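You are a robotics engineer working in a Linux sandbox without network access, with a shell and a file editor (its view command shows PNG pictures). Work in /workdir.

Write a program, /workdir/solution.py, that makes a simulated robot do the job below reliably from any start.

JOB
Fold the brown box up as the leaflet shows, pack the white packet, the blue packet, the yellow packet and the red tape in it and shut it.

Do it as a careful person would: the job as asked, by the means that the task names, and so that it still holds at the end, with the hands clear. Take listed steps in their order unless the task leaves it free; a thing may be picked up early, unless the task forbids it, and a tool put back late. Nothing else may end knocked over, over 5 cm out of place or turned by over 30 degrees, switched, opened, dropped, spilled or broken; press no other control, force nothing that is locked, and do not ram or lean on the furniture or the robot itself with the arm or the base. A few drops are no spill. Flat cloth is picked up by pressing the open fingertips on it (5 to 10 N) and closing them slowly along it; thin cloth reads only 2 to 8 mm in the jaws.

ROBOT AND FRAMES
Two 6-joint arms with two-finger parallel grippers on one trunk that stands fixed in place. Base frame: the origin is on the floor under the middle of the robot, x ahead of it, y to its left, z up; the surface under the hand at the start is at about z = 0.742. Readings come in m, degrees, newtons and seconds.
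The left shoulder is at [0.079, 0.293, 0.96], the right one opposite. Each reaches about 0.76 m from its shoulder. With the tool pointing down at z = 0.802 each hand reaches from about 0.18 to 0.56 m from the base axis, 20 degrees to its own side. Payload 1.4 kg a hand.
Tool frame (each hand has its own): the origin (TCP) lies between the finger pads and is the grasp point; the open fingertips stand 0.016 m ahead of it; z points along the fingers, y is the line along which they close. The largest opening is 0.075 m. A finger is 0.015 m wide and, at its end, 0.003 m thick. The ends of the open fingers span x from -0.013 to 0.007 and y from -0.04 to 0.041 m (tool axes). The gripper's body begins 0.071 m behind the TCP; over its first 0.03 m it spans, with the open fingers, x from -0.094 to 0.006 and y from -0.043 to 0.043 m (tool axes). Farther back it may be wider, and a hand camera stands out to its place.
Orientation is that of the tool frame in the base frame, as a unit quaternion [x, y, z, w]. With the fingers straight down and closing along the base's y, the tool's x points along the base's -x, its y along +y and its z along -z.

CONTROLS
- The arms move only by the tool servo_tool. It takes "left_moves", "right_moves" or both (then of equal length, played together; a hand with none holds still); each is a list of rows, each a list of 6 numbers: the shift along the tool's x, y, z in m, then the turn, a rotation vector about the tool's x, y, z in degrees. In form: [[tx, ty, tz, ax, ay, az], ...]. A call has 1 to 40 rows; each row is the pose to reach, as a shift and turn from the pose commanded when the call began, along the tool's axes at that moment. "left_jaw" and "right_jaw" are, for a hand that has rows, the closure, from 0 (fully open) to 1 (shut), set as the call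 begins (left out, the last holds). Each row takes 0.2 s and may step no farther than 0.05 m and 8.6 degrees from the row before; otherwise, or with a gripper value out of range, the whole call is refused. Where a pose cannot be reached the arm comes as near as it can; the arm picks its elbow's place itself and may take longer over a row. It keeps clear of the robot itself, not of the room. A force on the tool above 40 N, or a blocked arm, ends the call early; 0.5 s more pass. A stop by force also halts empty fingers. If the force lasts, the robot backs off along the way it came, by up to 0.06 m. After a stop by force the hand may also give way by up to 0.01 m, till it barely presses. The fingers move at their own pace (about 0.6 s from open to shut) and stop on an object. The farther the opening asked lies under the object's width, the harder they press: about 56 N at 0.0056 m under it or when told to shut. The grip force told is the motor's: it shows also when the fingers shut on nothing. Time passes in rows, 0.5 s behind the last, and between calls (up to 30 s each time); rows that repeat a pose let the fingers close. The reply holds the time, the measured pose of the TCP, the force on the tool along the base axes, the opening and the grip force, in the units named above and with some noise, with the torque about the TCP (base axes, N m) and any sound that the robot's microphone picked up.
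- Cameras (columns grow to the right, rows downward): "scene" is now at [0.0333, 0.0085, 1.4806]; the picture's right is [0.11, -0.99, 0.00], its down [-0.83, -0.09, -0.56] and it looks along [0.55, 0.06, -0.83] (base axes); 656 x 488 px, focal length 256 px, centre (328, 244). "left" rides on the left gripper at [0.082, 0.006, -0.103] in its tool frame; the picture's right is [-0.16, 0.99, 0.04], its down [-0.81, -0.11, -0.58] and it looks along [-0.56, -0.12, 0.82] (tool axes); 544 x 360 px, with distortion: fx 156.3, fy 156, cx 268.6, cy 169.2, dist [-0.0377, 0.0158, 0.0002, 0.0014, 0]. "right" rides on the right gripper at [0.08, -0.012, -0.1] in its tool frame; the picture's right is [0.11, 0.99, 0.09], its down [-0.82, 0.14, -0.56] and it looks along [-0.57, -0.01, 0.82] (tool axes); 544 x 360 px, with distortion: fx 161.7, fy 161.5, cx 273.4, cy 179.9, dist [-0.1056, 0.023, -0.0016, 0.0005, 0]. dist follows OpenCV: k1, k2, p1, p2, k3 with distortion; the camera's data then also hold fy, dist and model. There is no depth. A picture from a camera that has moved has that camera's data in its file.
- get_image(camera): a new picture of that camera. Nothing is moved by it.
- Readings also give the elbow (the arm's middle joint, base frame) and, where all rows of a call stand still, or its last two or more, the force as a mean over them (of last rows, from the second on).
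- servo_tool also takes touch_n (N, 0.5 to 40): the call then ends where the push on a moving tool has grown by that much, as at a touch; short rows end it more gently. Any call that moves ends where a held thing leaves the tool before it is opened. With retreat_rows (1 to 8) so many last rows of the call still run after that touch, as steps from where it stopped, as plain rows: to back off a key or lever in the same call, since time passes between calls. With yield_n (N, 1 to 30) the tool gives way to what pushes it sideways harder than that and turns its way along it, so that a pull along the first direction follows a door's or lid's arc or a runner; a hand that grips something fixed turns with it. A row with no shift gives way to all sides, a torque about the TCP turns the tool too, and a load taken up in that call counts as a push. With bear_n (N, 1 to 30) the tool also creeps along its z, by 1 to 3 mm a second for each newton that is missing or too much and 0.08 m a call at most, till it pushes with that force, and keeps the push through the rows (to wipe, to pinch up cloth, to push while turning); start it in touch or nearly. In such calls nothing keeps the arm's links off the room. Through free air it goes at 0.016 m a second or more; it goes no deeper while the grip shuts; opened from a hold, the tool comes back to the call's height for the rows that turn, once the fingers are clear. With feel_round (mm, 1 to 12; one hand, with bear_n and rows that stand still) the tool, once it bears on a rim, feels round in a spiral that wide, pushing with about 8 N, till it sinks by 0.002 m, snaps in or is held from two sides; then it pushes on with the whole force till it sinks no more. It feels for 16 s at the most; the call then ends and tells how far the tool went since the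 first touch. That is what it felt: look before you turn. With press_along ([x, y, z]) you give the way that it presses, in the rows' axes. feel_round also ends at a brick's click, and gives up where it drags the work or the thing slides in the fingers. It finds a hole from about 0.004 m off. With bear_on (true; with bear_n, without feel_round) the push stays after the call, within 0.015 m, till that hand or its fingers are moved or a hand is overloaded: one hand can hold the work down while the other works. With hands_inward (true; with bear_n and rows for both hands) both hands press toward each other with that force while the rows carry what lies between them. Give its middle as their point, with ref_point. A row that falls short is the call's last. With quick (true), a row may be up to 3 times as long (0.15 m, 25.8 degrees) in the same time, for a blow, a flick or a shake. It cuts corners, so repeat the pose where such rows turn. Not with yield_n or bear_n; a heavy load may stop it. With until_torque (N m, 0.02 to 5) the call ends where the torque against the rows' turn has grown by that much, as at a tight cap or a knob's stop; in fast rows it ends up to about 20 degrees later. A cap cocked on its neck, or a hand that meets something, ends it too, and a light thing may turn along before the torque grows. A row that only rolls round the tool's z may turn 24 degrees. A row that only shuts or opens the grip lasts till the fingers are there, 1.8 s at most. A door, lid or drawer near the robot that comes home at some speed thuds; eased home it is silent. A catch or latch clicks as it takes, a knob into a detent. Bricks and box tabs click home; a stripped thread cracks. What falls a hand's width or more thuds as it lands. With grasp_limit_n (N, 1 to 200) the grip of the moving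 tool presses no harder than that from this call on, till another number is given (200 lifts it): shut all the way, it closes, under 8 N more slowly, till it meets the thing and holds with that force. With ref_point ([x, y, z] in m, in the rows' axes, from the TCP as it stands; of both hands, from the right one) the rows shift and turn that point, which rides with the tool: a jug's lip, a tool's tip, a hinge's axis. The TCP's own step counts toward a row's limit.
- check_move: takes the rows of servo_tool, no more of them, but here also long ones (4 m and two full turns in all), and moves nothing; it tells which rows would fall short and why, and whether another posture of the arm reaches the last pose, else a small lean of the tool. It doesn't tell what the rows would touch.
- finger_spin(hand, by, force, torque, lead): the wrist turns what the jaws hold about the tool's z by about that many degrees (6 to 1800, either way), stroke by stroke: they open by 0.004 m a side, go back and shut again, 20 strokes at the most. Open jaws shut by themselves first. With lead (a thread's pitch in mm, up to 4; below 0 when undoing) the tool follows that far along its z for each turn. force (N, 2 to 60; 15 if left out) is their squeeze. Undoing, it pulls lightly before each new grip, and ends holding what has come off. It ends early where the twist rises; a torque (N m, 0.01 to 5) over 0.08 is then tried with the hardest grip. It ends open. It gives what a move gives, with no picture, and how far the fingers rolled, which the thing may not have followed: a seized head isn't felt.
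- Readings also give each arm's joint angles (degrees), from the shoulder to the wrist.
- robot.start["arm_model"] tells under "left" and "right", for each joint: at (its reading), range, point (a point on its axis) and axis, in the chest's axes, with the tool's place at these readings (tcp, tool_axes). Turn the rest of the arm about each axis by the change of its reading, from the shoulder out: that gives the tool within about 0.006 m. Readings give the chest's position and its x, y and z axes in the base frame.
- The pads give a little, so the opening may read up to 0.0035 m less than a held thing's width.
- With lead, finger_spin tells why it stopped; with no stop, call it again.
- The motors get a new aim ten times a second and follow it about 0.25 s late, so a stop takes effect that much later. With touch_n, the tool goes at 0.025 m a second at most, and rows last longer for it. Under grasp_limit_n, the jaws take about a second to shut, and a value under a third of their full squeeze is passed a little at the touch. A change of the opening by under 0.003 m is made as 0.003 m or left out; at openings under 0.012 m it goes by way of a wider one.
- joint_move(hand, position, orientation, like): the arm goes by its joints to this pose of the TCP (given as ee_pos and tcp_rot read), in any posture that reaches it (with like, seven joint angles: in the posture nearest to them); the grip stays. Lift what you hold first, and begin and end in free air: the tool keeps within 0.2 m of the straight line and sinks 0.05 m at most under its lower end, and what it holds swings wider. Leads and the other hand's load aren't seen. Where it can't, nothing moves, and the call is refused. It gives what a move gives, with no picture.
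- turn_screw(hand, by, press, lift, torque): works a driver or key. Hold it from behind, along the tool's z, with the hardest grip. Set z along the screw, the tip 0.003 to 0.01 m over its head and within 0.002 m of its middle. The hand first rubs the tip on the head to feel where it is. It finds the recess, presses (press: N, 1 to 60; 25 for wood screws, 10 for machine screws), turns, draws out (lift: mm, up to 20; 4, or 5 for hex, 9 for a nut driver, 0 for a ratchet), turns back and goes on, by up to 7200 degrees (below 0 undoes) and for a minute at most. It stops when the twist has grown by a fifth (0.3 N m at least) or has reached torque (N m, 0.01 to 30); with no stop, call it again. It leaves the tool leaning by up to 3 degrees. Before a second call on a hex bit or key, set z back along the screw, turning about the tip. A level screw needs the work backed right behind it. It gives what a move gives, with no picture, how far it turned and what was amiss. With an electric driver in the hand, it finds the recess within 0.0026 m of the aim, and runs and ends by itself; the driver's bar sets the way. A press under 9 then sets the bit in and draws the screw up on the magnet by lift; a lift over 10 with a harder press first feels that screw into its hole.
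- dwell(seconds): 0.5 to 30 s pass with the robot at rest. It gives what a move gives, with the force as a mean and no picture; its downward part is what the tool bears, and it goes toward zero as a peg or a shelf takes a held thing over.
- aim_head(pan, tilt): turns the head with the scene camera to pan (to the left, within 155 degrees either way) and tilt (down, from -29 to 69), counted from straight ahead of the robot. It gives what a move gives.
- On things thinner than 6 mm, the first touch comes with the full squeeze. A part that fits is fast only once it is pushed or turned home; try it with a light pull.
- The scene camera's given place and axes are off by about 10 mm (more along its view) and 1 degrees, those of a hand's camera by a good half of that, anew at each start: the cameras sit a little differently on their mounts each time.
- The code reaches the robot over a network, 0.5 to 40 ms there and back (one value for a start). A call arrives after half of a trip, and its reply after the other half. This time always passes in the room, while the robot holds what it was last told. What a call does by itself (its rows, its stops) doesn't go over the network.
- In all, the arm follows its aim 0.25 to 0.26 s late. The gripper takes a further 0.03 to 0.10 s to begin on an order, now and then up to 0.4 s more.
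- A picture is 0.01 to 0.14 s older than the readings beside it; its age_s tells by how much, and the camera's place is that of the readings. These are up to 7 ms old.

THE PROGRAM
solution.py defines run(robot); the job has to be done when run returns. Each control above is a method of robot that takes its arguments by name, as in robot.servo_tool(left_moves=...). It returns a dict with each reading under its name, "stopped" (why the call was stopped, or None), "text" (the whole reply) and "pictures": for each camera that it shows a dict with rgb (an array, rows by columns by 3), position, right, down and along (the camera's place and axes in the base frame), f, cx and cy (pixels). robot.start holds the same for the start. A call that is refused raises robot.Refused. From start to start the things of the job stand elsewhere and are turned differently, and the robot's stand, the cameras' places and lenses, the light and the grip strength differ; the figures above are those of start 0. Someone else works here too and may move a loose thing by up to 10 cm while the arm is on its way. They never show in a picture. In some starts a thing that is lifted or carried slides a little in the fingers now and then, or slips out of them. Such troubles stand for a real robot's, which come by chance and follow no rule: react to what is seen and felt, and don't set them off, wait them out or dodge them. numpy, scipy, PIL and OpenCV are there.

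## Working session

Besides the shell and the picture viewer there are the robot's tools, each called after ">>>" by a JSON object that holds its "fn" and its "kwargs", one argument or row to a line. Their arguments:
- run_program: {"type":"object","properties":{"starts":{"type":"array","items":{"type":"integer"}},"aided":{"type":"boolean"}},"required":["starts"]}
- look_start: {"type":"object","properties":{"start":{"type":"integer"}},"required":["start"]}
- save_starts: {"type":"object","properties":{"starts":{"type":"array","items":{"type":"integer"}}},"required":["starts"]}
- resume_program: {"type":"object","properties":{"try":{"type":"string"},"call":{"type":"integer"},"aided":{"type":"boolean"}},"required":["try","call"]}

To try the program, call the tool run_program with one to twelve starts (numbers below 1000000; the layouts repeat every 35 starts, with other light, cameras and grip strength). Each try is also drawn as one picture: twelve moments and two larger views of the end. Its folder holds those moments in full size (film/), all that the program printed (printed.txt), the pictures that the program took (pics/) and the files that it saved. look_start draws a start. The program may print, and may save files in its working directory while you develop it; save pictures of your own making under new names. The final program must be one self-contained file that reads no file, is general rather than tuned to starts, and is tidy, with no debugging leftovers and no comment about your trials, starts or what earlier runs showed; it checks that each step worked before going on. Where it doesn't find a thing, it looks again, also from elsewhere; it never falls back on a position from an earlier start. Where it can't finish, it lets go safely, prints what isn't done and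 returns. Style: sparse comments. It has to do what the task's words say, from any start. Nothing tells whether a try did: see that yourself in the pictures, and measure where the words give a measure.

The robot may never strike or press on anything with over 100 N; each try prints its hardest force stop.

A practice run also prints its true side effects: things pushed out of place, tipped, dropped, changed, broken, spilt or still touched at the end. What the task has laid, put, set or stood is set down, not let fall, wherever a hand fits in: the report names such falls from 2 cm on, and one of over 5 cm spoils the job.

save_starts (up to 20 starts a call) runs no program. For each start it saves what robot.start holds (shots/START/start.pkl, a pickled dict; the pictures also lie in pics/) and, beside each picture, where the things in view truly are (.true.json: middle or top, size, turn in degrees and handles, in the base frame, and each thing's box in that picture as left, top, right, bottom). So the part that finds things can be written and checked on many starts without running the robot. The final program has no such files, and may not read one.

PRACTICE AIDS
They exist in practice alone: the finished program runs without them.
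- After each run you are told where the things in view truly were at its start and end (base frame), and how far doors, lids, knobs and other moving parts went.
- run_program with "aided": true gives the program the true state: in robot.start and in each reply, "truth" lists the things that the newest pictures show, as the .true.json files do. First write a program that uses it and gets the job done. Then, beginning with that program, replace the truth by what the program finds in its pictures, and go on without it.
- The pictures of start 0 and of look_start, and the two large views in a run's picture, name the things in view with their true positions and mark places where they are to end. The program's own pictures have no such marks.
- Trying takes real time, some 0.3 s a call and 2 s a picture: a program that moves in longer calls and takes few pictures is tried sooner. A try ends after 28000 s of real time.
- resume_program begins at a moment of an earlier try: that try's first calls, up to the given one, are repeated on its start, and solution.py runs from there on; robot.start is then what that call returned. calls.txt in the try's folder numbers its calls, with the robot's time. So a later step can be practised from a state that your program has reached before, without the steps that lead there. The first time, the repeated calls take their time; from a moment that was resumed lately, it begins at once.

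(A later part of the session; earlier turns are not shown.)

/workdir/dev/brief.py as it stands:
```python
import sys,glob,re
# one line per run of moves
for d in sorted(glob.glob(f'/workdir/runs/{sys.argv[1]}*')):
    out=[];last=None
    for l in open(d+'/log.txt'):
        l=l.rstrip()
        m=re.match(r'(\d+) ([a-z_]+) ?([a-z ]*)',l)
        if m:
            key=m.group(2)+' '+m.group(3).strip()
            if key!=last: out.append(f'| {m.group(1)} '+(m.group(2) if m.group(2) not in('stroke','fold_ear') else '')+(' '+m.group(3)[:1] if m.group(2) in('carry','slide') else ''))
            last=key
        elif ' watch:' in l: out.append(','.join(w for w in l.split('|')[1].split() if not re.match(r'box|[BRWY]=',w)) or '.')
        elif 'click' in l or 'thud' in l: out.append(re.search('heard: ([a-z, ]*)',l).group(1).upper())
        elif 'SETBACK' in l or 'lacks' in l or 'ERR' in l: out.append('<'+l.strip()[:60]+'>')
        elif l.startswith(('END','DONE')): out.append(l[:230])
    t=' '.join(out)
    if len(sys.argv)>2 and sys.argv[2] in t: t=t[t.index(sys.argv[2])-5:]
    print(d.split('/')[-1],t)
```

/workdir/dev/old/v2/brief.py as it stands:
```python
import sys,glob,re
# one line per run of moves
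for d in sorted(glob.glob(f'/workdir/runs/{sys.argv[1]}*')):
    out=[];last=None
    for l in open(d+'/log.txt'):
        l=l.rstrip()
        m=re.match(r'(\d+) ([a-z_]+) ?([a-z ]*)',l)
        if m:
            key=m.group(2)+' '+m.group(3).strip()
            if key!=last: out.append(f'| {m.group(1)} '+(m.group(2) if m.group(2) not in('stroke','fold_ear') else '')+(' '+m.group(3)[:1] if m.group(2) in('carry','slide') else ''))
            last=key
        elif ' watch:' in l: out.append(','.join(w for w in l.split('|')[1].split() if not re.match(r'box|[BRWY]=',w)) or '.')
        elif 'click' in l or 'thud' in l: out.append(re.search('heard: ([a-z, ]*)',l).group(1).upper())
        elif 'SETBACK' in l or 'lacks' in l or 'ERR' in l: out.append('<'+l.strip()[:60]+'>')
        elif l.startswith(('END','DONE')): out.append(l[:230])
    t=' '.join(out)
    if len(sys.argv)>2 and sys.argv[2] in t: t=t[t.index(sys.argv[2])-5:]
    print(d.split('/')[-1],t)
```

>>> {"fn": "run_program", "kwargs": {
  "starts": [3,39,88,94,8],
  "aided": true
}}

```text
start 3: the program ran to its end; ended at 1321 s after 686 calls; force stops 1, the hardest at 40 N; side effects: none; picture: runs/092_start3/film.png
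truly, at the start (base frame, m): brown box middle [0.469, -0.127, 0.742], turned -176.0 degrees; white packet middle [0.376, 0.218, 0.751], turned -180.0 degrees; brown box inside top [0.469, -0.128, 0.743], turned -176.0 degrees; blue packet middle [0.542, 0.135, 0.751], turned 23.0 degrees; yellow packet middle [0.396, 0.14, 0.75], turned -135.0 degrees; red tape middle [0.661, 0.154, 0.75], turned 43.0 degrees; polishing case middle [0.212, 0.519, 0.777], turned -85.0 degrees; brown box right side middle [0.352, -0.136, 0.742], turned to 0.0 degrees (shut 90.0, open 0.0); brown box right front ear middle [0.343, -0.014, 0.742], turned to -0.0 degrees (shut 90.0, open 0.0); white polish bar middle [0.388, 0.516, 0.752], turned -83.0 degrees; brown polish bar middle [0.403, 0.465, 0.752], turned -88.0 degrees; brown box right back ear middle [0.361, -0.257, 0.742], turned to 0.0 degrees (shut 90.0, open 0.0); oil bottle middle [0.438, 0.39, 0.778], turned -39.0 degrees; green polish bar middle [0.415, 0.577, 0.752], turned -74.0 degrees; large buffing wheel middle [0.244, 0.276, 0.747], turned -90.0 degrees; small buffing wheel middle [0.36, 0.302, 0.747], turned -87.0 degrees
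truly, at the end (base frame, m): brown box middle [0.419, -0.016, 0.742], turned 177.0 degrees; white packet middle [0.376, 0.218, 0.751], turned -180.0 degrees; brown box inside top [0.419, -0.018, 0.743], turned 177.0 degrees; blue packet middle [0.542, 0.135, 0.751], turned 23.0 degrees; yellow packet middle [0.396, 0.14, 0.75], turned -135.0 degrees; red tape middle [0.661, 0.154, 0.75], turned 43.0 degrees; brown box wall top middle [0.423, 0.077, 0.794], turned to 80.5 degrees (shut 90.0, open 0.0); brown box right side middle [0.327, -0.012, 0.768], turned to 90.1 degrees (shut 90.0, open 0.0); brown box inner wall middle [0.423, 0.073, 0.769], turned to 98.6 degrees (shut 90.0, open 0.0); brown box front wall middle [0.423, 0.08, 0.768], turned to 89.5 degrees (shut 90.0, open 0.0); brown box right back ear middle [0.351, -0.106, 0.767], turned to 90.1 degrees (shut 90.0, open 0.0); brown box left side middle [0.511, -0.021, 0.768], turned to 88.7 degrees (shut 90.0, open 0.0); brown box left back ear middle [0.478, -0.115, 0.768], turned to 84.8 degrees (shut 90.0, open 0.0); brown box back wall middle [0.413, -0.139, 0.742], turned to -0.0 degrees (shut 90.0, open 0.0); brown box right lid wing middle [0.324, -0.255, 0.762], turned to 102.6 degrees (shut 90.0, open 0.0); brown box lid middle [0.407, -0.255, 0.742], turned to 0.0 degrees (shut 90.0, open 0.0)
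truly, parts that move: brown box right side turns from 90 (shut) to 0 (open) degrees: 0 at the start, 0 to 146.3 on the way, 90.1 at the end; brown box right front ear turns from 90 (shut) to 0 (open) degrees: -0 at the start, -23.1 to 151.3 on the way, 89.6 at the end; brown box right back ear turns from 90 (shut) to 0 (open) degrees: 0 at the start, -23.4 to 154.7 on the way, 90.1 at the end; brown box front wall turns from 90 (shut) to 0 (open) degrees: -0 at the start, -0.8 to 91.3 on the way, 89.5 at the end; brown box wall top turns from 90 (shut) to 0 (open) degrees: -0 at the start, -0 to 103.3 on the way, 80.5 at the end; brown box back wall turns from 90 (shut) to 0 (open) degrees: -0 at the start, -0.6 to 0.5 on the way, -0 at the end; brown box inner wall turns from 90 (shut) to 0 (open) degrees: 0 at the start, 0 to 107.2 on the way, 98.6 at the end; brown box right lid wing turns from 90 (shut) to 0 (open) degrees: 0 at the start, 0 to 172 on the way, 102.6 at the end

start 39: the program ran to its end; ended at 1362 s after 712 calls; force stops 1, the hardest at 81 N; side effects: none; picture: runs/092_start39/film.png
truly, at the start (base frame, m): brown box middle [0.393, -0.143, 0.75], turned 168.0 degrees; white packet middle [0.421, 0.098, 0.76], turned -165.0 degrees; brown box inside top [0.392, -0.144, 0.752], turned 168.0 degrees; blue packet middle [0.313, 0.122, 0.759], turned 141.0 degrees; yellow packet middle [0.442, 0.166, 0.759], turned -8.0 degrees; red tape middle [0.593, 0.143, 0.758], turned 104.0 degrees; brown box right side middle [0.278, -0.118, 0.75], turned to 0.0 degrees (shut 90.0, open 0.0); brown box right front ear middle [0.304, 0.002, 0.75], turned to -0.0 degrees (shut 90.0, open 0.0); large buffing wheel middle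 [0.254, 0.286, 0.756], turned -91.0 degrees; small buffing wheel middle [0.328, 0.301, 0.756], turned -99.0 degrees; knurled nut middle [0.405, 0.284, 0.756], turned 139.0 degrees; brown box right back ear middle [0.253, -0.237, 0.75], turned to 0.0 degrees (shut 90.0, open 0.0); brown box front wall middle [0.418, -0.023, 0.75], turned to -0.0 degrees (shut 90.0, open 0.0); brown box inner wall middle [0.43, 0.033, 0.75], turned to 0.0 degrees (shut 90.0, open 0.0); oil bottle middle [0.404, 0.349, 0.787], turned -82.0 degrees; medium buffing wheel middle [0.152, 0.288, 0.756], turned -84.0 degrees
truly, at the end (base frame, m): brown box middle [0.403, -0.059, 0.75], turned 175.0 degrees; white packet middle [0.421, 0.098, 0.76], turned -165.0 degrees; brown box inside top [0.403, -0.06, 0.752], turned 175.0 degrees; blue packet middle [0.313, 0.122, 0.759], turned 141.0 degrees; yellow packet middle [0.442, 0.166, 0.759], turned -8.0 degrees; red tape middle [0.593, 0.143, 0.758], turned 104.0 degrees; brown box lid flap middle [0.375, -0.401, 0.767], turned to 53.8 degrees (shut 90.0, open 0.0); brown box right lid wing middle [0.3, -0.294, 0.77], turned to 101.4 degrees (shut 90.0, open 0.0); brown box lid middle [0.383, -0.297, 0.75], turned to 0.0 degrees (shut 90.0, open 0.0); brown box left lid wing middle [0.467, -0.307, 0.77], turned to 97.5 degrees (shut 90.0, open 0.0); brown box back wall middle [0.393, -0.18, 0.75], turned to -0.0 degrees (shut 90.0, open 0.0); brown box right back ear middle [0.33, -0.145, 0.778], turned to 92.1 degrees (shut 90.0, open 0.0); polishing case middle [0.243, 0.525, 0.786], turned -91.0 degrees; brown box left back ear middle [0.46, -0.16, 0.778], turned to 84.4 degrees (shut 90.0, open 0.0); green polish bar middle [0.433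, 0.558, 0.761], turned -97.0 degrees; large buffing wheel middle [0.254, 0.286, 0.756], turned -91.0 degrees
truly, parts that move: brown box right side turns from 90 (shut) to 0 (open) degrees: 0 at the start, 0 to 143.4 on the way, 85 at the end; brown box right front ear turns from 90 (shut) to 0 (open) degrees: -0 at the start, -15.4 to 152.1 on the way, 87.6 at the end; brown box right back ear turns from 90 (shut) to 0 (open) degrees: 0 at the start, -15.9 to 157.2 on the way, 92.1 at the end; brown box front wall turns from 90 (shut) to 0 (open) degrees: -0 at the start, -0.7 to 92.2 on the way, 52.4 at the end; brown box inner wall turns from 90 (shut) to 0 (open) degrees: 0 at the start, 0 to 109.6 on the way, 62.2 at the end; brown box wall top turns from 90 (shut) to 0 (open) degrees: -0 at the start, -0 to 94.7 on the way, 52.5 at the end; brown box back wall turns from 90 (shut) to 0 (open) degrees: -0 at the start, -0.9 to 0.6 on the way, -0 at the end; brown box right lid wing turns from 90 (shut) to 0 (open) degrees: 0 at the start, 0 to 170.1 on the way, 101.4 at the end

start 88: the program ran to its end; ended at 1223 s after 610 calls; force stops 1, the hardest at 40 N; side effects: none; picture: runs/092_start88/film.png
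truly, at the start (base frame, m): brown box middle [0.468, -0.077, 0.744], turned 167.0 degrees; white packet middle [0.606, 0.258, 0.754], turned -155.0 degrees; brown box inside top [0.467, -0.079, 0.746], turned 167.0 degrees; blue packet middle [0.535, 0.242, 0.753], turned -81.0 degrees; yellow packet middle [0.387, 0.157, 0.753], turned -120.0 degrees; red tape middle [0.392, 0.252, 0.752], turned 152.0 degrees; brown box right side middle [0.353, -0.052, 0.744], turned to 0.0 degrees (shut 90.0, open 0.0); brown box right front ear middle [0.38, 0.067, 0.744], turned to -0.0 degrees (shut 90.0, open 0.0); brown box right back ear middle [0.327, -0.171, 0.744], turned to 0.0 degrees (shut 90.0, open 0.0); large buffing wheel middle [0.296, 0.362, 0.75], turned -66.0 degrees; medium buffing wheel middle [0.197, 0.373, 0.75], turned -64.0 degrees; small buffing wheel middle [0.406, 0.37, 0.75], turned -92.0 degrees; brown box front wall middle [0.494, 0.042, 0.744], turned to -0.0 degrees (shut 90.0, open 0.0); brown box wall top middle [0.5, 0.07, 0.744], turned to -0.0 degrees (shut 90.0, open 0.0); brown box back wall middle [0.441, -0.197, 0.744], turned to -0.0 degrees (shut 90.0, open 0.0); brown box inner wall middle [0.507, 0.098, 0.744], turned to -0.0 degrees (shut 90.0, open 0.0)
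truly, at the end (base frame, m): brown box middle [0.418, -0.01, 0.744], turned -174.0 degrees; white packet middle [0.606, 0.258, 0.754], turned -155.0 degrees; brown box inside top [0.418, -0.012, 0.746], turned -174.0 degrees; blue packet middle [0.535, 0.242, 0.753], turned -81.0 degrees; yellow packet middle [0.387, 0.157, 0.753], turned -120.0 degrees; red tape middle [0.392, 0.252, 0.752], turned 152.0 degrees; brown box wall top middle [0.408, 0.083, 0.795], turned to 94.5 degrees (shut 90.0, open 0.0); brown box right side middle [0.327, -0.02, 0.77], turned to 89.8 degrees (shut 90.0, open 0.0); brown box inner wall middle [0.408, 0.079, 0.77], turned to 84.7 degrees (shut 90.0, open 0.0); brown box front wall middle [0.408, 0.086, 0.77], turned to 89.5 degrees (shut 90.0, open 0.0); brown box right back ear middle [0.365, -0.11, 0.77], turned to 89.0 degrees (shut 90.0, open 0.0); brown box left side middle [0.509, -0.001, 0.77], turned to 89.7 degrees (shut 90.0, open 0.0); brown box left back ear middle [0.49, -0.096, 0.77], turned to 90.9 degrees (shut 90.0, open 0.0); brown box back wall middle [0.431, -0.132, 0.744], turned to -0.1 degrees (shut 90.0, open 0.0); brown box right lid wing middle [0.36, -0.261, 0.764], turned to 98.1 degrees (shut 90.0, open 0.0); brown box lid middle [0.443, -0.248, 0.744], turned to 0.0 degrees (shut 90.0, open 0.0)
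truly, parts that move: brown box right side turns from 90 (shut) to 0 (open) degrees: 0 at the start, 0 to 143.9 on the way, 89.8 at the end; brown box right front ear turns from 90 (shut) to 0 (open) degrees: -0 at the start, -17 to 150.5 on the way, 89.6 at the end; brown box right back ear turns from 90 (shut) to 0 (open) degrees: 0 at the start, -17.3 to 152 on the way, 89 at the end; brown box front wall turns from 90 (shut) to 0 (open) degrees: -0 at the start, -0.7 to 91.2 on the way, 89.5 at the end; brown box wall top turns from 90 (shut) to 0 (open) degrees: -0 at the start, -0.1 to 97.9 on the way, 94.5 at the end; brown box back wall turns from 90 (shut) to 0 (open) degrees: -0 at the start, -0.6 to 0.2 on the way, -0.1 at the end; brown box inner wall turns from 90 (shut) to 0 (open) degrees: -0 at the start, -0 to 105.9 on the way, 84.7 at the end; brown box right lid wing turns from 90 (shut) to 0 (open) degrees: 0 at the start, 0 to 171.2 on the way, 98.1 at the end

start 94: the program ran to its end; ended at 1154 s after 596 calls; force stops 1, the hardest at 58 N; side effects: none; picture: runs/092_start94/film.png
truly, at the start (base frame, m): brown box middle [0.419, -0.126, 0.746], turned 179.0 degrees; white packet middle [0.44, 0.168, 0.756], turned 125.0 degrees; brown box inside top [0.419, -0.128, 0.748], turned 179.0 degrees; blue packet middle [0.275, 0.188, 0.755], turned 6.0 degrees; yellow packet middle [0.469, 0.25, 0.755], turned 62.0 degrees; red tape middle [0.628, 0.15, 0.754], turned -126.0 degrees; knurled nut middle [0.343, 0.303, 0.752], turned 78.0 degrees; small buffing wheel middle [0.287, 0.347, 0.752], turned -100.0 degrees; brown box right front ear middle [0.304, -0.001, 0.746], turned to -0.0 degrees (shut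 90.0, open 0.0); large buffing wheel middle [0.212, 0.338, 0.752], turned -70.0 degrees; brown box right side middle [0.302, -0.124, 0.746], turned to 0.0 degrees (shut 90.0, open 0.0); oil bottle middle [0.414, 0.395, 0.783], turned -102.0 degrees; brown box front wall middle [0.421, -0.004, 0.746], turned to -0.0 degrees (shut 90.0, open 0.0); brown box wall top middle [0.422, 0.025, 0.746], turned to -0.0 degrees (shut 90.0, open 0.0); brown box inner wall middle [0.423, 0.053, 0.746], turned to 0.0 degrees (shut 90.0, open 0.0); brown polish bar middle [0.376, 0.464, 0.757], turned -75.0 degrees
truly, at the end (base frame, m): brown box middle [0.421, -0.009, 0.746], turned 178.0 degrees; white packet middle [0.44, 0.168, 0.756], turned 125.0 degrees; brown box inside top [0.421, -0.011, 0.748], turned 178.0 degrees; blue packet middle [0.275, 0.188, 0.755], turned 6.0 degrees; yellow packet middle [0.469, 0.25, 0.755], turned 62.0 degrees; red tape middle [0.628, 0.15, 0.754], turned -126.0 degrees; brown box wall top middle [0.425, 0.084, 0.798], turned to 81.1 degrees (shut 90.0, open 0.0); brown box right side middle [0.33, -0.006, 0.772], turned to 89.7 degrees (shut 90.0, open 0.0); brown box inner wall middle [0.425, 0.08, 0.773], turned to 98.0 degrees (shut 90.0, open 0.0); brown box front wall middle [0.425, 0.087, 0.772], turned to 89.5 degrees (shut 90.0, open 0.0); brown box right back ear middle [0.355, -0.1, 0.772], turned to 90.5 degrees (shut 90.0, open 0.0); brown box left side middle [0.513, -0.013, 0.772], turned to 88.8 degrees (shut 90.0, open 0.0); brown box left back ear middle [0.481, -0.108, 0.772], turned to 84.1 degrees (shut 90.0, open 0.0); brown box back wall middle [0.416, -0.132, 0.746], turned to -0.0 degrees (shut 90.0, open 0.0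); brown box right lid wing middle [0.329, -0.249, 0.766], turned to 102.6 degrees (shut 90.0, open 0.0); brown box lid middle [0.412, -0.248, 0.746], turned to 0.0 degrees (shut 90.0, open 0.0)
truly, parts that move: brown box right front ear turns from 90 (shut) to 0 (open) degrees: -0 at the start, -17 to 154.4 on the way, 89.6 at the end; brown box right side turns from 90 (shut) to 0 (open) degrees: 0 at the start, 0 to 143.9 on the way, 89.7 at the end; brown box front wall turns from 90 (shut) to 0 (open) degrees: -0 at the start, -0.2 to 91.8 on the way, 89.5 at the end; brown box wall top turns from 90 (shut) to 0 (open) degrees: -0 at the start, -0.1 to 98 on the way, 81.1 at the end; brown box inner wall turns from 90 (shut) to 0 (open) degrees: 0 at the start, 0 to 108.1 on the way, 98 at the end; brown box right back ear turns from 90 (shut) to 0 (open) degrees: 0 at the start, -17.3 to 154.5 on the way, 90.5 at the end; brown box right lid wing turns from 90 (shut) to 0 (open) degrees: 0 at the start, 0 to 172 on the way, 102.6 at the end; brown box lid flap turns from 90 (shut) to 0 (open) degrees: 0 at the start, 0 to 93.7 on the way, 47.8 at the end

start 8: the program ran to its end; ended at 1344 s after 678 calls; force stops 0; side effects: none; picture: runs/092_start8/film.png
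truly, at the start (base frame, m): brown box middle [0.487, -0.079, 0.742], turned 177.0 degrees; white packet middle [0.372, 0.233, 0.751], turned -66.0 degrees; brown box inside top [0.487, -0.081, 0.743], turned 177.0 degrees; blue packet middle [0.368, 0.155, 0.751], turned -19.0 degrees; yellow packet middle [0.555, 0.274, 0.75], turned 45.0 degrees; red tape middle [0.577, 0.193, 0.75], turned -51.0 degrees; brown box right side middle [0.37, -0.072, 0.742], turned to 0.0 degrees (shut 90.0, open 0.0); brown box right front ear middle [0.378, 0.05, 0.742], turned to -0.0 degrees (shut 90.0, open 0.0); brown box right back ear middle [0.364, -0.194, 0.742], turned to 0.0 degrees (shut 90.0, open 0.0); polishing case middle [0.305, 0.602, 0.777], turned -90.0 degrees; medium buffing wheel middle [0.211, 0.359, 0.747], turned -81.0 degrees; brown box front wall middle [0.495, 0.043, 0.742], turned to -0.0 degrees (shut 90.0, open 0.0); large buffing wheel middle [0.311, 0.354, 0.747], turned -104.0 degrees; brown box wall top middle [0.496, 0.072, 0.742], turned to -0.0 degrees (shut 90.0, open 0.0); brown box back wall middle [0.48, -0.201, 0.742], turned to -0.0 degrees (shut 90.0, open 0.0); brown box inner wall middle [0.498, 0.1, 0.742], turned to 0.0 degrees (shut 90.0, open 0.0)
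truly, at the end (base frame, m): brown box middle [0.411, -0.012, 0.742], turned 179.0 degrees; white packet middle [0.372, 0.233, 0.751], turned -66.0 degrees; brown box inside top [0.411, -0.013, 0.743], turned 179.0 degrees; blue packet middle [0.368, 0.155, 0.751], turned -19.0 degrees; yellow packet middle [0.555, 0.274, 0.75], turned 45.0 degrees; red tape middle [0.577, 0.193, 0.75], turned -51.0 degrees; brown box lid flap middle [0.405, -0.356, 0.758], turned to 47.9 degrees (shut 90.0, open 0.0); brown box right lid wing middle [0.324, -0.253, 0.762], turned to 102.7 degrees (shut 90.0, open 0.0); brown box lid middle [0.407, -0.251, 0.742], turned to 0.0 degrees (shut 90.0, open 0.0); brown box left lid wing middle [0.491, -0.256, 0.762], turned to 96.7 degrees (shut 90.0, open 0.0); brown box back wall middle [0.409, -0.134, 0.742], turned to -0.0 degrees (shut 90.0, open 0.0); brown box right back ear middle [0.347, -0.104, 0.767], turned to 90.2 degrees (shut 90.0, open 0.0); brown box left back ear middle [0.473, -0.106, 0.768], turned to 91.0 degrees (shut 90.0, open 0.0); polishing case middle [0.305, 0.602, 0.777], turned -90.0 degrees; medium buffing wheel middle [0.211, 0.359, 0.747], turned -81.0 degrees; large buffing wheel middle [0.311, 0.354, 0.747], turned -104.0 degrees
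truly, parts that move: brown box right side turns from 90 (shut) to 0 (open) degrees: 0 at the start, 0 to 147.5 on the way, 89.9 at the end; brown box right front ear turns from 90 (shut) to 0 (open) degrees: -0 at the start, -26.3 to 147.3 on the way, 89.6 at the end; brown box right back ear turns from 90 (shut) to 0 (open) degrees: 0 at the start, -26.7 to 153.7 on the way, 90.2 at the end; brown box front wall turns from 90 (shut) to 0 (open) degrees: -0 at the start, -1.1 to 91 on the way, 89.5 at the end; brown box wall top turns from 90 (shut) to 0 (open) degrees: -0 at the start, -0.1 to 104.6 on the way, 94.5 at the end; brown box back wall turns from 90 (shut) to 0 (open) degrees: -0 at the start, -0.7 to 0.5 on the way, -0 at the end; brown box inner wall turns from 90 (shut) to 0 (open) degrees: 0 at the start, -0.6 to 108 on the way, 84.7 at the end; brown box right lid wing turns from 90 (shut) to 0 (open) degrees: 0 at the start, 0 to 172 on the way, 102.7 at the end
```

```bash
cd /workdir; python3 dev/brief.py 092
```

```text
092_start3 | 37  Rs=20 Rs=33 Rs=61 | 82 lay_over Rs=86 | 97 drag . | 107  . Ls=29 <SETBACK the right hand was stopped> Ls=34 Ls=64 | 171 lay_over Ls=77 Ls=77 Ls=83 Ls=83 Ls=88 | 243  LFe=90 | 260 drag Ls=88 | 268  RFe=90 | 286  LBe=86 | 302  RBe=91 | 318  LFe=79,RFe=89,in=9,top=0 RFe=89,in=14,top=0 | 349 raise_front fw=38,in=16,top=1 | 368 crease_top fw=10,in=7,top=60 | 382 roll_front LFe=89,Ls=88,Rs=86,fw=52,in=48,top=61 CLICK, CLICK . | 512 drag Rs=90 | 524  . Lw=38 . | 572 lay_over . | 590  . Rw=36 Rw=64 | 636 lay_over Rw=103 | 650  . . END 686 NoWay('no hand gets at the lid') {'reach': 28322, 'touched': 310, 'plate': 221, 'touched3': 661, 'touched2': 282, 'touched1': 2672, 'plate0': 980, 'virtual': 557, 'plate1': 72, 'plate2':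 10, 'plate3': 4, 'things0': 56, 'th
092_start39 | 40  . Rs=24 Rs=34 Rs=62 | 104 lay_over Rs=84 | 116  . Ls=27 Ls=47 Ls=66 | 180 lay_over Ls=86 | 199  LFe=90 | 219 drag Ls=86,Rs=83 | 230  Rs=84,in=1 | 246 drag . | 257  RFe=90,fw=0 | 274  LBe=85 | 293  RBe=93,Rs=77 | 313  LFe=84,RFe=90,in=8,top=0 in=11,top=0 | 342 raise_front fw=39,in=13,top=1 | 362 crease_top fw=11,in=7,top=54 | 374 roll_front <SETBACK the left hand was stopped> LFe=89,RFe=89,Rs=85,fw=53,in=32,top=55 . | 486 lock_front top=70 top=70 in=106,top=70 | 523 drag Rs=90 | 534  Lw=25 Lw=37 RFe=88,Rs=85,fw=53,in=62,top=52 | 588 lay_over fw=52 | 607  LFe=88 Rw=30 . | 664 lay_over Rw=102 | 682  flap=25 flap=54 END 712 NoWay('no hand gets at the lid') {'reach': 26923, 'touched': 214, 'plate': 408, 'touched3': 231, 'touched2': 581, 'touched1': 1990, 'table1': 427, 'plate0': 1319, 'virtual': 1471, 'plate1': 247, 'plate2': 11, 'plate6': 10,
092_start8 | 38  Rs=20 Rs=34 Rs=62 | 89 lay_over Rs=87 | 104 drag . | 112  . Ls=28 Ls=38 Ls=65 | 181 lay_over Ls=87 | 196  LFe=91,fw=0 | 212  RFe=87 | 232  LBe=92 | 251  RBe=91 | 271  RFe=87 RFe=87,in=13,top=1 | 306 raise_front fw=39,in=15,top=4 | 326 crease_top bw=0,fw=10,in=7,top=55 | 347 roll_front Ls=87,RFe=87,Rs=87,fw=52,in=48,top=56 Ls=89,Rs=89,in=102,top=77 | 467 lock_front CLICK, CLICK . | 476 drag . | 486  . Lw=36 Lw=64 | 532 lay_over Lw=74 top=94 . | 574  . Rw=32 Rw=63 | 627 lay_over Rw=103 | 642  . flap=48 END 678 NoWay('no hand gets at the lid') {'reach': 30408, 'touched': 483, 'plate': 150, 'touched2': 740, 'touched3': 487, 'touched1': 3014, 'plate0': 1195, 'virtual': 584, 'plate1': 63, 'plate2': 4, 'things0': 172, 'things1': 117,
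092_start88 | 37  Rs=18 Rs=32 Rs=62 | 87 lay_over Rs=85 | 100  Ls=20 Ls=34 Ls=63 | 149 lay_over Ls=88 | 167  LFe=90,fw=0 | 184  RFe=89,Rs=77 | 202  LBe=92 | 218  RBe=90 | 234  RFe=89,in=10,top=0 RFe=89,in=19,top=0 | 272 raise_front fw=40,in=21,top=1 | 292 crease_top fw=10,in=11,top=54 | 308 roll_front <SETBACK the left hand was stopped> Ls=89,Rs=89,in=101,top=78 | 376 lock_front CLICK, CLICK . | 388 drag . | 396  . Lw=33 Lw=38 Lw=68 | 460 lay_over . | 476 drag . | 484  . Rw=37 Rw=67 | 538 lay_over . | 552  . . . END 610 NoWay('no hand gets at the lid') {'reach': 33448, 'touched': 535, 'touched2': 1421, 'touched1': 2297, 'plate0': 857, 'table1': 570, 'plate': 52, 'virtual': 110, 'plate1': 14, 'things0': 55, 'things1': 67} [('work', 1668), 
092_start94 | 36  Rs=20 Rs=33 Rs=62 | 83 lay_over Rs=85 | 97  . Ls=24 Ls=31 Ls=62 | 158 lay_over Ls=83 Ls=87 | 187  LFe=89 | 204 drag Ls=88 | 212  RFe=91 | 227  LBe=85 | 243  RBe=91 | 258  . RFe=91,in=15,top=0 | 290 raise_front fw=39,in=17,top=1 | 308 crease_top bw=0,fw=10,in=7,top=57 | 324 roll_front <SETBACK the inner wall jams> RFe=91,Rs=85,bw=0,fw=52,in=32,top=57 CLICK, CLICK in=98,top=81 | 434 drag Rs=90 | 446  . Lw=36 Lw=67 | 492 lay_over . | 510  . Rw=35 Rw=61 | 552 lay_over Rw=103 | 566  flap=26 . END 596 NoWay('no hand gets at the lid') {'reach': 28414, 'touched': 297, 'plate': 285, 'touched2': 506, 'touched3': 411, 'touched1': 2616, 'plate0': 1244, 'virtual': 725, 'plate1': 119, 'plate2': 11, 'plate3': 5, 'things0': 42, '
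```

```bash
cd /workdir && for s in 39 94 3; do echo == $s; sed -n '/roll_front/,/drag/p' runs/092_start$s/log.txt | grep -v insist | awk '/roll_front/{n=0} {n++; if(n==1||n>13) print}' | sed 's/: l [-0-9,]* / /; s/the readings.*//' | cut -c1-130; done
```

```text
== 39
374 roll_front l(-45,0,-12,-46)1.0 r(0,0,20)0.6
  407 roll -42,66,2,43 e-1,0,2 F4,-6,1 o50.0 |
  412 roll -45,61,-0,50 e-4,2,8 F2,-8,10 o46.6 |
  417 roll -44,54,-0,51 e-3,2,9 F1,-9,22 o43.7 |
  422 roll -44,44,0,43 e-4,2,6 F2,-10,22 o43.9 |
  # 423 servo_tool stopped in row 1 (left hand): the force on the tool passed its limit at 81 N (
  SETBACK the left hand was stopped
  428 watch: | box408,-214/-178 LFe=89 RFe=89 Rs=85 fw=53 in=32 top=55
428 roll_front l(-25,0,-24,-46)1.0 r(15,0,35)1.0
  452 roll -40,62,4,41 e-1,-1,-2 F2,-4,-1 o48.7 |
  453 roll -41,56,3,45 e-1,-1,2 F1,-5,-0 o45.8 |
  454 roll -44,50,2,47 e-1,0,4 F-2,2,1 o46.0 |
  457 roll -40,44,2,44 e-0,-0,4 F0,-1,3 o42.0 |
  459 roll -38,38,2,38 e-1,-0,4 F1,-2,5 o39.5 |
  460 roll -34,33,2,33 e-2,-1,4 F0,-1,5 o35.9 |
  # 461 servo_tool stopped in row 1 (left hand): the held thing left the tool; the commanded pose is now the measured one []
  462 roll -30,21,1,21 e-1,-1,-4 F1,-5,7 o31.7 |
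  # 463 servo_tool stopped in row 1 (left hand): the held thing left the tool; the commanded pose is now the measured one []
  468 roll -24,18,2,19 e-1,-5,-4 F-5,-1,3 o26.0 |
  # 469 servo_tool stopped in row 1 (left hand): the held thing left the tool; the commanded pose is now the measured one []
  474 roll -19,18,2,18 e1,-6,-2 F-4,-4,4 o20.2 |
  # 475 servo_tool stopped in row 1 (left hand): the held thing left the tool; the commanded pose is now the measured one []
  476 roll -13,18,2,18 e2,-4,0 F-2,-8,4 o14.9 |
  # 477 servo_tool stopped in row 1 (left hand): the held thing left the tool; the commanded pose is now the measured one []
  478 roll -8,18,2,18 e3,-3,1 F2,-13,6 o10.3 |
  479 squeezed -7,17,2,18 e3,-4,0 F1,-11,5 o8.4 | in=109 top=71
  480 open -26,14,2,14 e5,6,-3 F1,0,0 o28.6 | in=108 top=70
  486 watch: |
486 lock_front 0 r(-5,0,-90)1.0
  493 ridge: r 3,-89,54 e3,3,-1 F1,0,26 | in=107
  494 ridge: r 4,-89,52 e4,3,-3 F0,-0,29 | top=71
  499 watch: | top=70
499 lock_front -45 r(-5,0,90)1.0
  505 ridge: r -41,-91,51 e4,1,-4 F1,-1,27 | in=106 top=71
  506 ridge: r -41,-91,52 e4,1,-3 F-0,-0,29 |
  511 watch: | top=70
511 lock_front 45 r(-5,0,-90)1.0
  517 ridge: r 48,-91,53 e3,1,-2 F1,2,26 | top=71
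  518 ridge: r 49,-91,52 e4,1,-3 F-0,-0,30 | in=105
  523 watch: | in=106 top=70
523 drag  r(0,0,0,90)1.0 [413.7 -66.  178.7]
== 94
324 roll_front l(-25,0,0,-46)1.0 r(15,-45,20)0.3
  348 roll -44,65,1,43 e1,1,3 F4,-6,1 o50.0 |
  353 roll -44,57,1,46 e1,0,6 F6,-11,12 o46.4 |
  357 roll -42,38,2,36 e1,-1,-4 F4,-9,13 o44.1 |
  # 358 servo_tool stopped in row 1 (left hand): the held thing left the tool; the commanded pose is now the measured one []
  # 360 servo_tool stopped in row 1 (left hand): the held thing left the tool; the commanded pose is now the measured one []
  364 roll -44,25,0,25 e-5,0,-12 F-10,3,-16 o44.3 |
  SETBACK the inner wall jams
  # 365 servo_tool stopped in row 2 (right hand): the force on the tool passed its limit at 58 N (
  374 watch: | box400,-141/179 RFe=91 Rs=85 bw=0 fw=52 in=32 top=57
374 roll_front l(-45,0,0,-46)1.0 r(15,-45,20)0.5
  396 roll -43,62,2,39 e1,0,-0 F5,-5,0 o50.0 |
  397 roll -43,51,2,40 e1,-0,0 F0,-2,-0 o46.2 |
  398 roll -42,42,2,40 e1,-1,0 F5,-8,0 o43.5 |
  399 roll -42,40,2,40 e1,0,4 F5,-9,1 o43.5 |
  402 roll -38,35,2,35 e-0,-0,4 F5,-7,6 o39.9 |
  403 roll -32,28,2,28 e-3,-1,1 F3,-8,6 o34.4 |
  405 roll -28,25,2,25 e-3,-1,2 F4,-9,5 o30.0 |
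  # 406 servo_tool stopped in row 1 (left hand): the held thing left the tool; the commanded pose is now the measured one []
  408 roll -24,21,2,21 e-0,-4,2 F-4,-4,10 o26.0 |
  # 409 servo_tool stopped in row 1 (left hand): the held thing left the tool; the commanded pose is now the measured one []
  # 410 servo_tool stopped in row 1 (left hand): the held thing left the tool; the commanded pose is now the measured one []
  415 roll -20,20,1,20 e3,-6,3 F0,-10,14 o21.2 |
  420 roll -15,20,2,20 e4,-5,5 F7,-18,20 o17.2 |
  # 425 servo_tool stopped in row 1 (left hand): the held thing left the tool; the commanded pose is now the measured one ['heard:
  426 roll -8,6,1,6 e2,-8,-8 F-1,-9,18 o9.5 |
  427 squeezed -7,5,2,6 e2,-8,-9 F3,-12,20 o8.6 | box393,-134/179 top=81
  428 open -27,8,1,7 e-6,3,-7 F2,-2,0 o28.8 | in=99 top=80
  434 watch: | in=98 top=81
434 drag  r(0,0,0,90)1.0 [416.7 -14.3 178.8]
== 3
382 roll_front l(-45,0,0,-46)1.0 r(15,-45,20)0.6
  402 roll -43,64,2,42 e-1,1,2 F3,-4,1 o49.8 |
  407 roll -44,56,1,45 e-1,2,5 F-0,-3,6 o47.1 |
  410 roll -42,45,2,43 e-0,1,3 F-3,-3,12 o44.0 |
  415 roll -39,26,2,26 e-2,-0,-10 F4,-9,0 o41.7 |
  # 416 servo_tool stopped in row 1 (left hand): the held thing left the tool; the commanded pose is now the measured one []
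  421 roll -38,27,1,26 e-2,-1,-5 F-6,-1,-3 o39.4 |
  # 422 servo_tool stopped in row 1 (left hand): the held thing left the tool; the commanded pose is now the measured one []
  423 roll -34,28,0,28 e-2,1,1 F-8,0,-2 o34.8 |
  # 424 servo_tool stopped in row 1 (left hand): the held thing left the tool; the commanded pose is now the measured one []
  425 roll -30,27,0,27 e-1,-1,4 F2,-9,1 o30.6 |
  # 426 servo_tool stopped in row 1 (left hand): the held thing left the tool; the commanded pose is now the measured one []
  431 roll -27,27,-1,28 e-0,-3,8 F-2,-10,10 o25.8 |
  # 432 servo_tool stopped in row 1 (left hand): the held thing left the tool; the commanded pose is now the measured one []
  437 roll -22,22,-1,23 e2,-3,6 F0,-14,20 o20.9 |
  442 roll -20,23,-1,23 e2,-1,8 F3,-15,22 o19.0 |
  447 roll -18,23,-1,23 e2,1,9 F3,-12,23 o16.7 |
  448 squeezed -16,23,-0,23 e2,1,9 F2,-12,26 o16.3 | box413,-150/180 in=85 top=80
  449 open -33,9,3,8 e-5,7,-5 F-2,2,-1 o36.4 | LFe=90 Ls=89 RFe=89 Rs=88 fw=88 in=66 top=82
  458 watch: | LFe=89 Ls=88 Rs=86 fw=52 in=48 top=61
458 roll_front l(-45,0,0,-46)1.0 r(15,-45,20)0.7
  480 roll -42,64,2,42 e2,-1,2 F4,-7,1 o48.8 |
  481 roll -42,53,2,42 e2,-1,2 F4,-6,2 o46.1 |
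  482 roll -41,43,3,41 e2,-2,1 F4,-6,2 o43.3 |
  483 roll -41,40,2,40 e1,-0,4 F-1,-2,3 o43.3 |
  484 roll -37,31,2,31 e-1,-1,-0 F0,-2,2 o39.8 |
  485 roll -34,29,2,29 e-1,-1,2 F-0,-1,4 o36.0 |
  # 486 servo_tool stopped in row 1 (left hand): the held thing left the tool; the commanded pose is now the measured one []
  # 487 servo_tool stopped in row 2 (left hand): the held thing left the tool; the commanded pose is now the measured one []
  488 roll -29,23,2,23 e-2,-3,0 F4,-9,4 o30.4 |
  # 489 servo_tool stopped in row 1 (left hand): the held thing left the tool; the commanded pose is now the measured one []
  493 roll -24,21,1,22 e-0,-4,2 F-1,-5,8 o25.8 |
  # 494 servo_tool stopped in row 1 (left hand): the held thing left the tool; the commanded pose is now the measured one []
  498 roll -20,19,1,19 e-0,-4,3 F1,-13,11 o21.1 |
  499 roll -17,19,1,19 e-1,-3,4 F-0,-12,16 o18.0 |
  504 roll -11,19,0,19 e-0,-2,5 F-1,-14,20 o11.6 |
  505 squeezed -8,19,1,19 e-0,-3,5 F1,-12,19 o8.7 | box411,-146/-179 LFe=90 RFe=90 in=107 top=73
  506 open -25,8,4,8 e-4,4,-6 F-1,2,0 o28.7 | in=99 top=80
  # 507 servo_tool  ['heard: click, click']
  512 watch: |
512 drag  r(0,0,0,90)1.0 [420.8 -21.2 177.1]
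```

```bash
cd /workdir && sed -n '/^82 lay_over/,/drag/p;/^171 lay_over/,/^2[0-9]* fold_ear/p' runs/092_start3/log.txt | cut -c1-140 | head -38; sed -n '/^532 lay_over/,/watch/p' runs/092_start8/log.txt | cut -c1-140;  sed -n '/^230/,/watch/p;/^293/,/watch/p' runs/092_start39/log.txt | cut -c1-140; grep -B4 SETBACK runs/092_start3/log.txt | cut -c1-150
```

```text
82 lay_over right side 150 r(0,180,-12,28)1.0
  86 pinch 14,39,19,39: r 109,-2,39 e-3,-2,1 F-1,1,4 o5.3 | box468,-126/-176 Rs=68
  87 over -3,44,-1,44: r 94,-1,44 e1,-1,0 F2,-1,8 o2.2 | box464,-126/-176 Rs=89
  88 over -25,37,-23,38: r 72,-1,38 e2,-1,-0 F4,0,11 o2.4 | Rs=121
  89 over -38,28,-34,30: r 61,-1,29 e6,-1,7 F0,-1,23 o4.4 | RBe=-6 RFe=-6 Rs=140
  90 held -38,28,-34,30: r 61,-1,29 e6,-1,7 F0,-1,23 o4.4 | RBe=-23 RFe=-23 Rs=146
  91 back -7,44,-5,45: r 89,-2,45 e2,-2,1 F-3,-1,2 o2.4 | box465,-126/-176 RBe=-9 RFe=-9 Rs=96
  97 watch: | Rs=86
  no way no hand gets at the left side {'reach': 589, 'plate': 1}
  course [ 451.4 -139.   177.1] []
97 drag  r(0,0,0,90)1.0 [ 451.4 -139.   177.1]
171 lay_over left side 150 r(0,0,0,28)1.0
  174 pinch 3,39,6,39: r -98,-0,39 e12,-0,1 F2,1,2 o2.4 | box429,-137/179 Ls=86
  175 over 0,40,3,40: r -96,-2,40 e-4,-2,-2 F-5,-2,7 o2.4 | box430,-137/179 Ls=90
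  176 over -18,35,-16,36: r -74,-3,35 e-4,-3,-1 F-1,-1,11 o2.4 | box427,-138/179 Ls=119
  177 over -27,26,-24,28: r -66,-2,27 e-11,-2,6 F1,-1,22 o3.7 | Ls=129
  178 held -27,26,-24,28: r -66,-2,27 e-11,-2,6 F1,-1,22 o3.7 | Ls=130 Rs=85
  179 back -2,39,0,40: r -86,1,40 e2,1,-2 F0,1,-1 o2.4 | box422,-138/179 Ls=94
  185 watch: | Ls=77
185 lay_over left side 150 r(0,0,0,28)1.0
  189 pinch 2,38,4,38: r -97,-0,38 e4,-0,-3 F-4,-1,0 o2.0 | box425,-138/179 Ls=89
  190 over -6,38,-4,38: r -90,-2,38 e-4,-2,-4 F-4,-1,7 o2.4 | Ls=99
  191 over -17,33,-15,34: r -72,0,33 e-5,0,-1 F-4,-3,9 o2.4 | box419,-140/179 Ls=120
  192 over -22,26,-20,28: r -67,-1,27 e-12,-1,6 F-0,-1,22 o2.7 | box418,-140/179 Ls=123
  193 held -22,26,-20,28: r -67,-1,27 e-12,-1,6 F-0,-1,22 o2.7 | Ls=124
  194 back -2,39,0,39: r -86,0,39 e2,0,-3 F3,1,1 o2.4 | box417,-139/180 Ls=94
  198 watch: | box416,-139/180 Ls=77
198 lay_over left side 150 r(0,180,0,28)1.0
  205 pinch 1,41,3,41: r -100,-1,41 e2,-1,0 F2,2,0 o2.0 | box422,-140/-180 Ls=89
  206 over -6,41,-4,41: r -93,-3,41 e-7,-3,-0 F-4,-2,10 o2.4 | Ls=100
  207 over -21,35,-19,36: r -77,-4,36 e-10,-4,1 F-2,-0,11 o2.4 | box422,-140/-179 Ls=122
  208 over -34,25,-29,28: r -66,-4,26 e-11,-4,5 F1,0,20 o5.1 | LBe=-3 LFe=-3 Ls=138
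  209 held -34,25,-29,28: r -66,-4,26 e-11,-4,5 F1,0,20 o5.1 | LBe=-8 LFe=-8 Ls=140
  210 back -3,41,-1,41: r -88,1,41 e0,1,-1 F5,2,-1 o2.4 | box414,-139/-180 LBe=-1 LFe=-1 Ls=94
  214 watch: | box414,-139/-179 Ls=83
214 lay_over left side 150 r(0,0,0,28)1.0
  217 pinch 2,39,4,39: r -92,0,39 e4,0,-3 F1,-0,0 o2.4 | box412,-140/-179 Ls=88
  218 over -8,38,-5,39: r -83,-1,39 e-1,-1,-2 F-2,-1,9 o2.4 | Ls=103
532 lay_over left wing 155 r(0,0,0,28)1.0
  535 pinch 3,32,5,32: r -94,254,32 e9,1,1 F2,0,2 o2.4 | box424,-13/179 Lw=87
  536 over 0,34,3,34: r -91,253,34 e-4,-0,-1 F-5,1,8 o2.4 | Lw=91
  537 over -15,29,-13,30: r -75,253,30 e-7,-0,1 F-2,0,11 o2.4 | Lw=120
  538 over -21,22,-19,24: r -69,252,23 e-13,-1,8 F3,0,23 o2.8 | Lw=126
  539 held -21,22,-19,24: r -69,252,23 e-13,-1,8 F3,0,23 o2.8 |
  540 back -2,33,0,33: r -84,254,33 e1,1,-2 F2,1,0 o2.4 | box419,-13/179 Lw=94
  544 watch: | Lw=74
230 fold_ear right front ear 150 l(0,0,0)0.4 r(15,0,0)1.0
  240 held: l 76,-59,32 e13,-2,5 F-1,2,1 | box381,-155/177 RFe=1 Rs=111 top=1
  246 watch: | box386,-155/176 Rs=84 in=1
293 fold_ear right back ear 150 r(15,-90,0)1.0 l(15,0,0)1.0
  305 held: r 69,61,29 e6,1,-2 F-2,1,-0 | RBe=157 Rs=79
  313 watch: | RBe=93 Rs=77
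  134 held -13,3,36,33: r -102,32,18 e-4,-4,2 F-2,-1,22 o57.5 | box447,-136/177 Ls=54
  140 watch: | box446,-136/177 Ls=29
140 stroke left side 150 r(0,0,0,30)1.0
  # 147 servo_tool stopped in row 2 (right hand): the force on the tool passed its limit at 40 N (the readings are from after the stop); th []
  SETBACK the right hand was stopped
```

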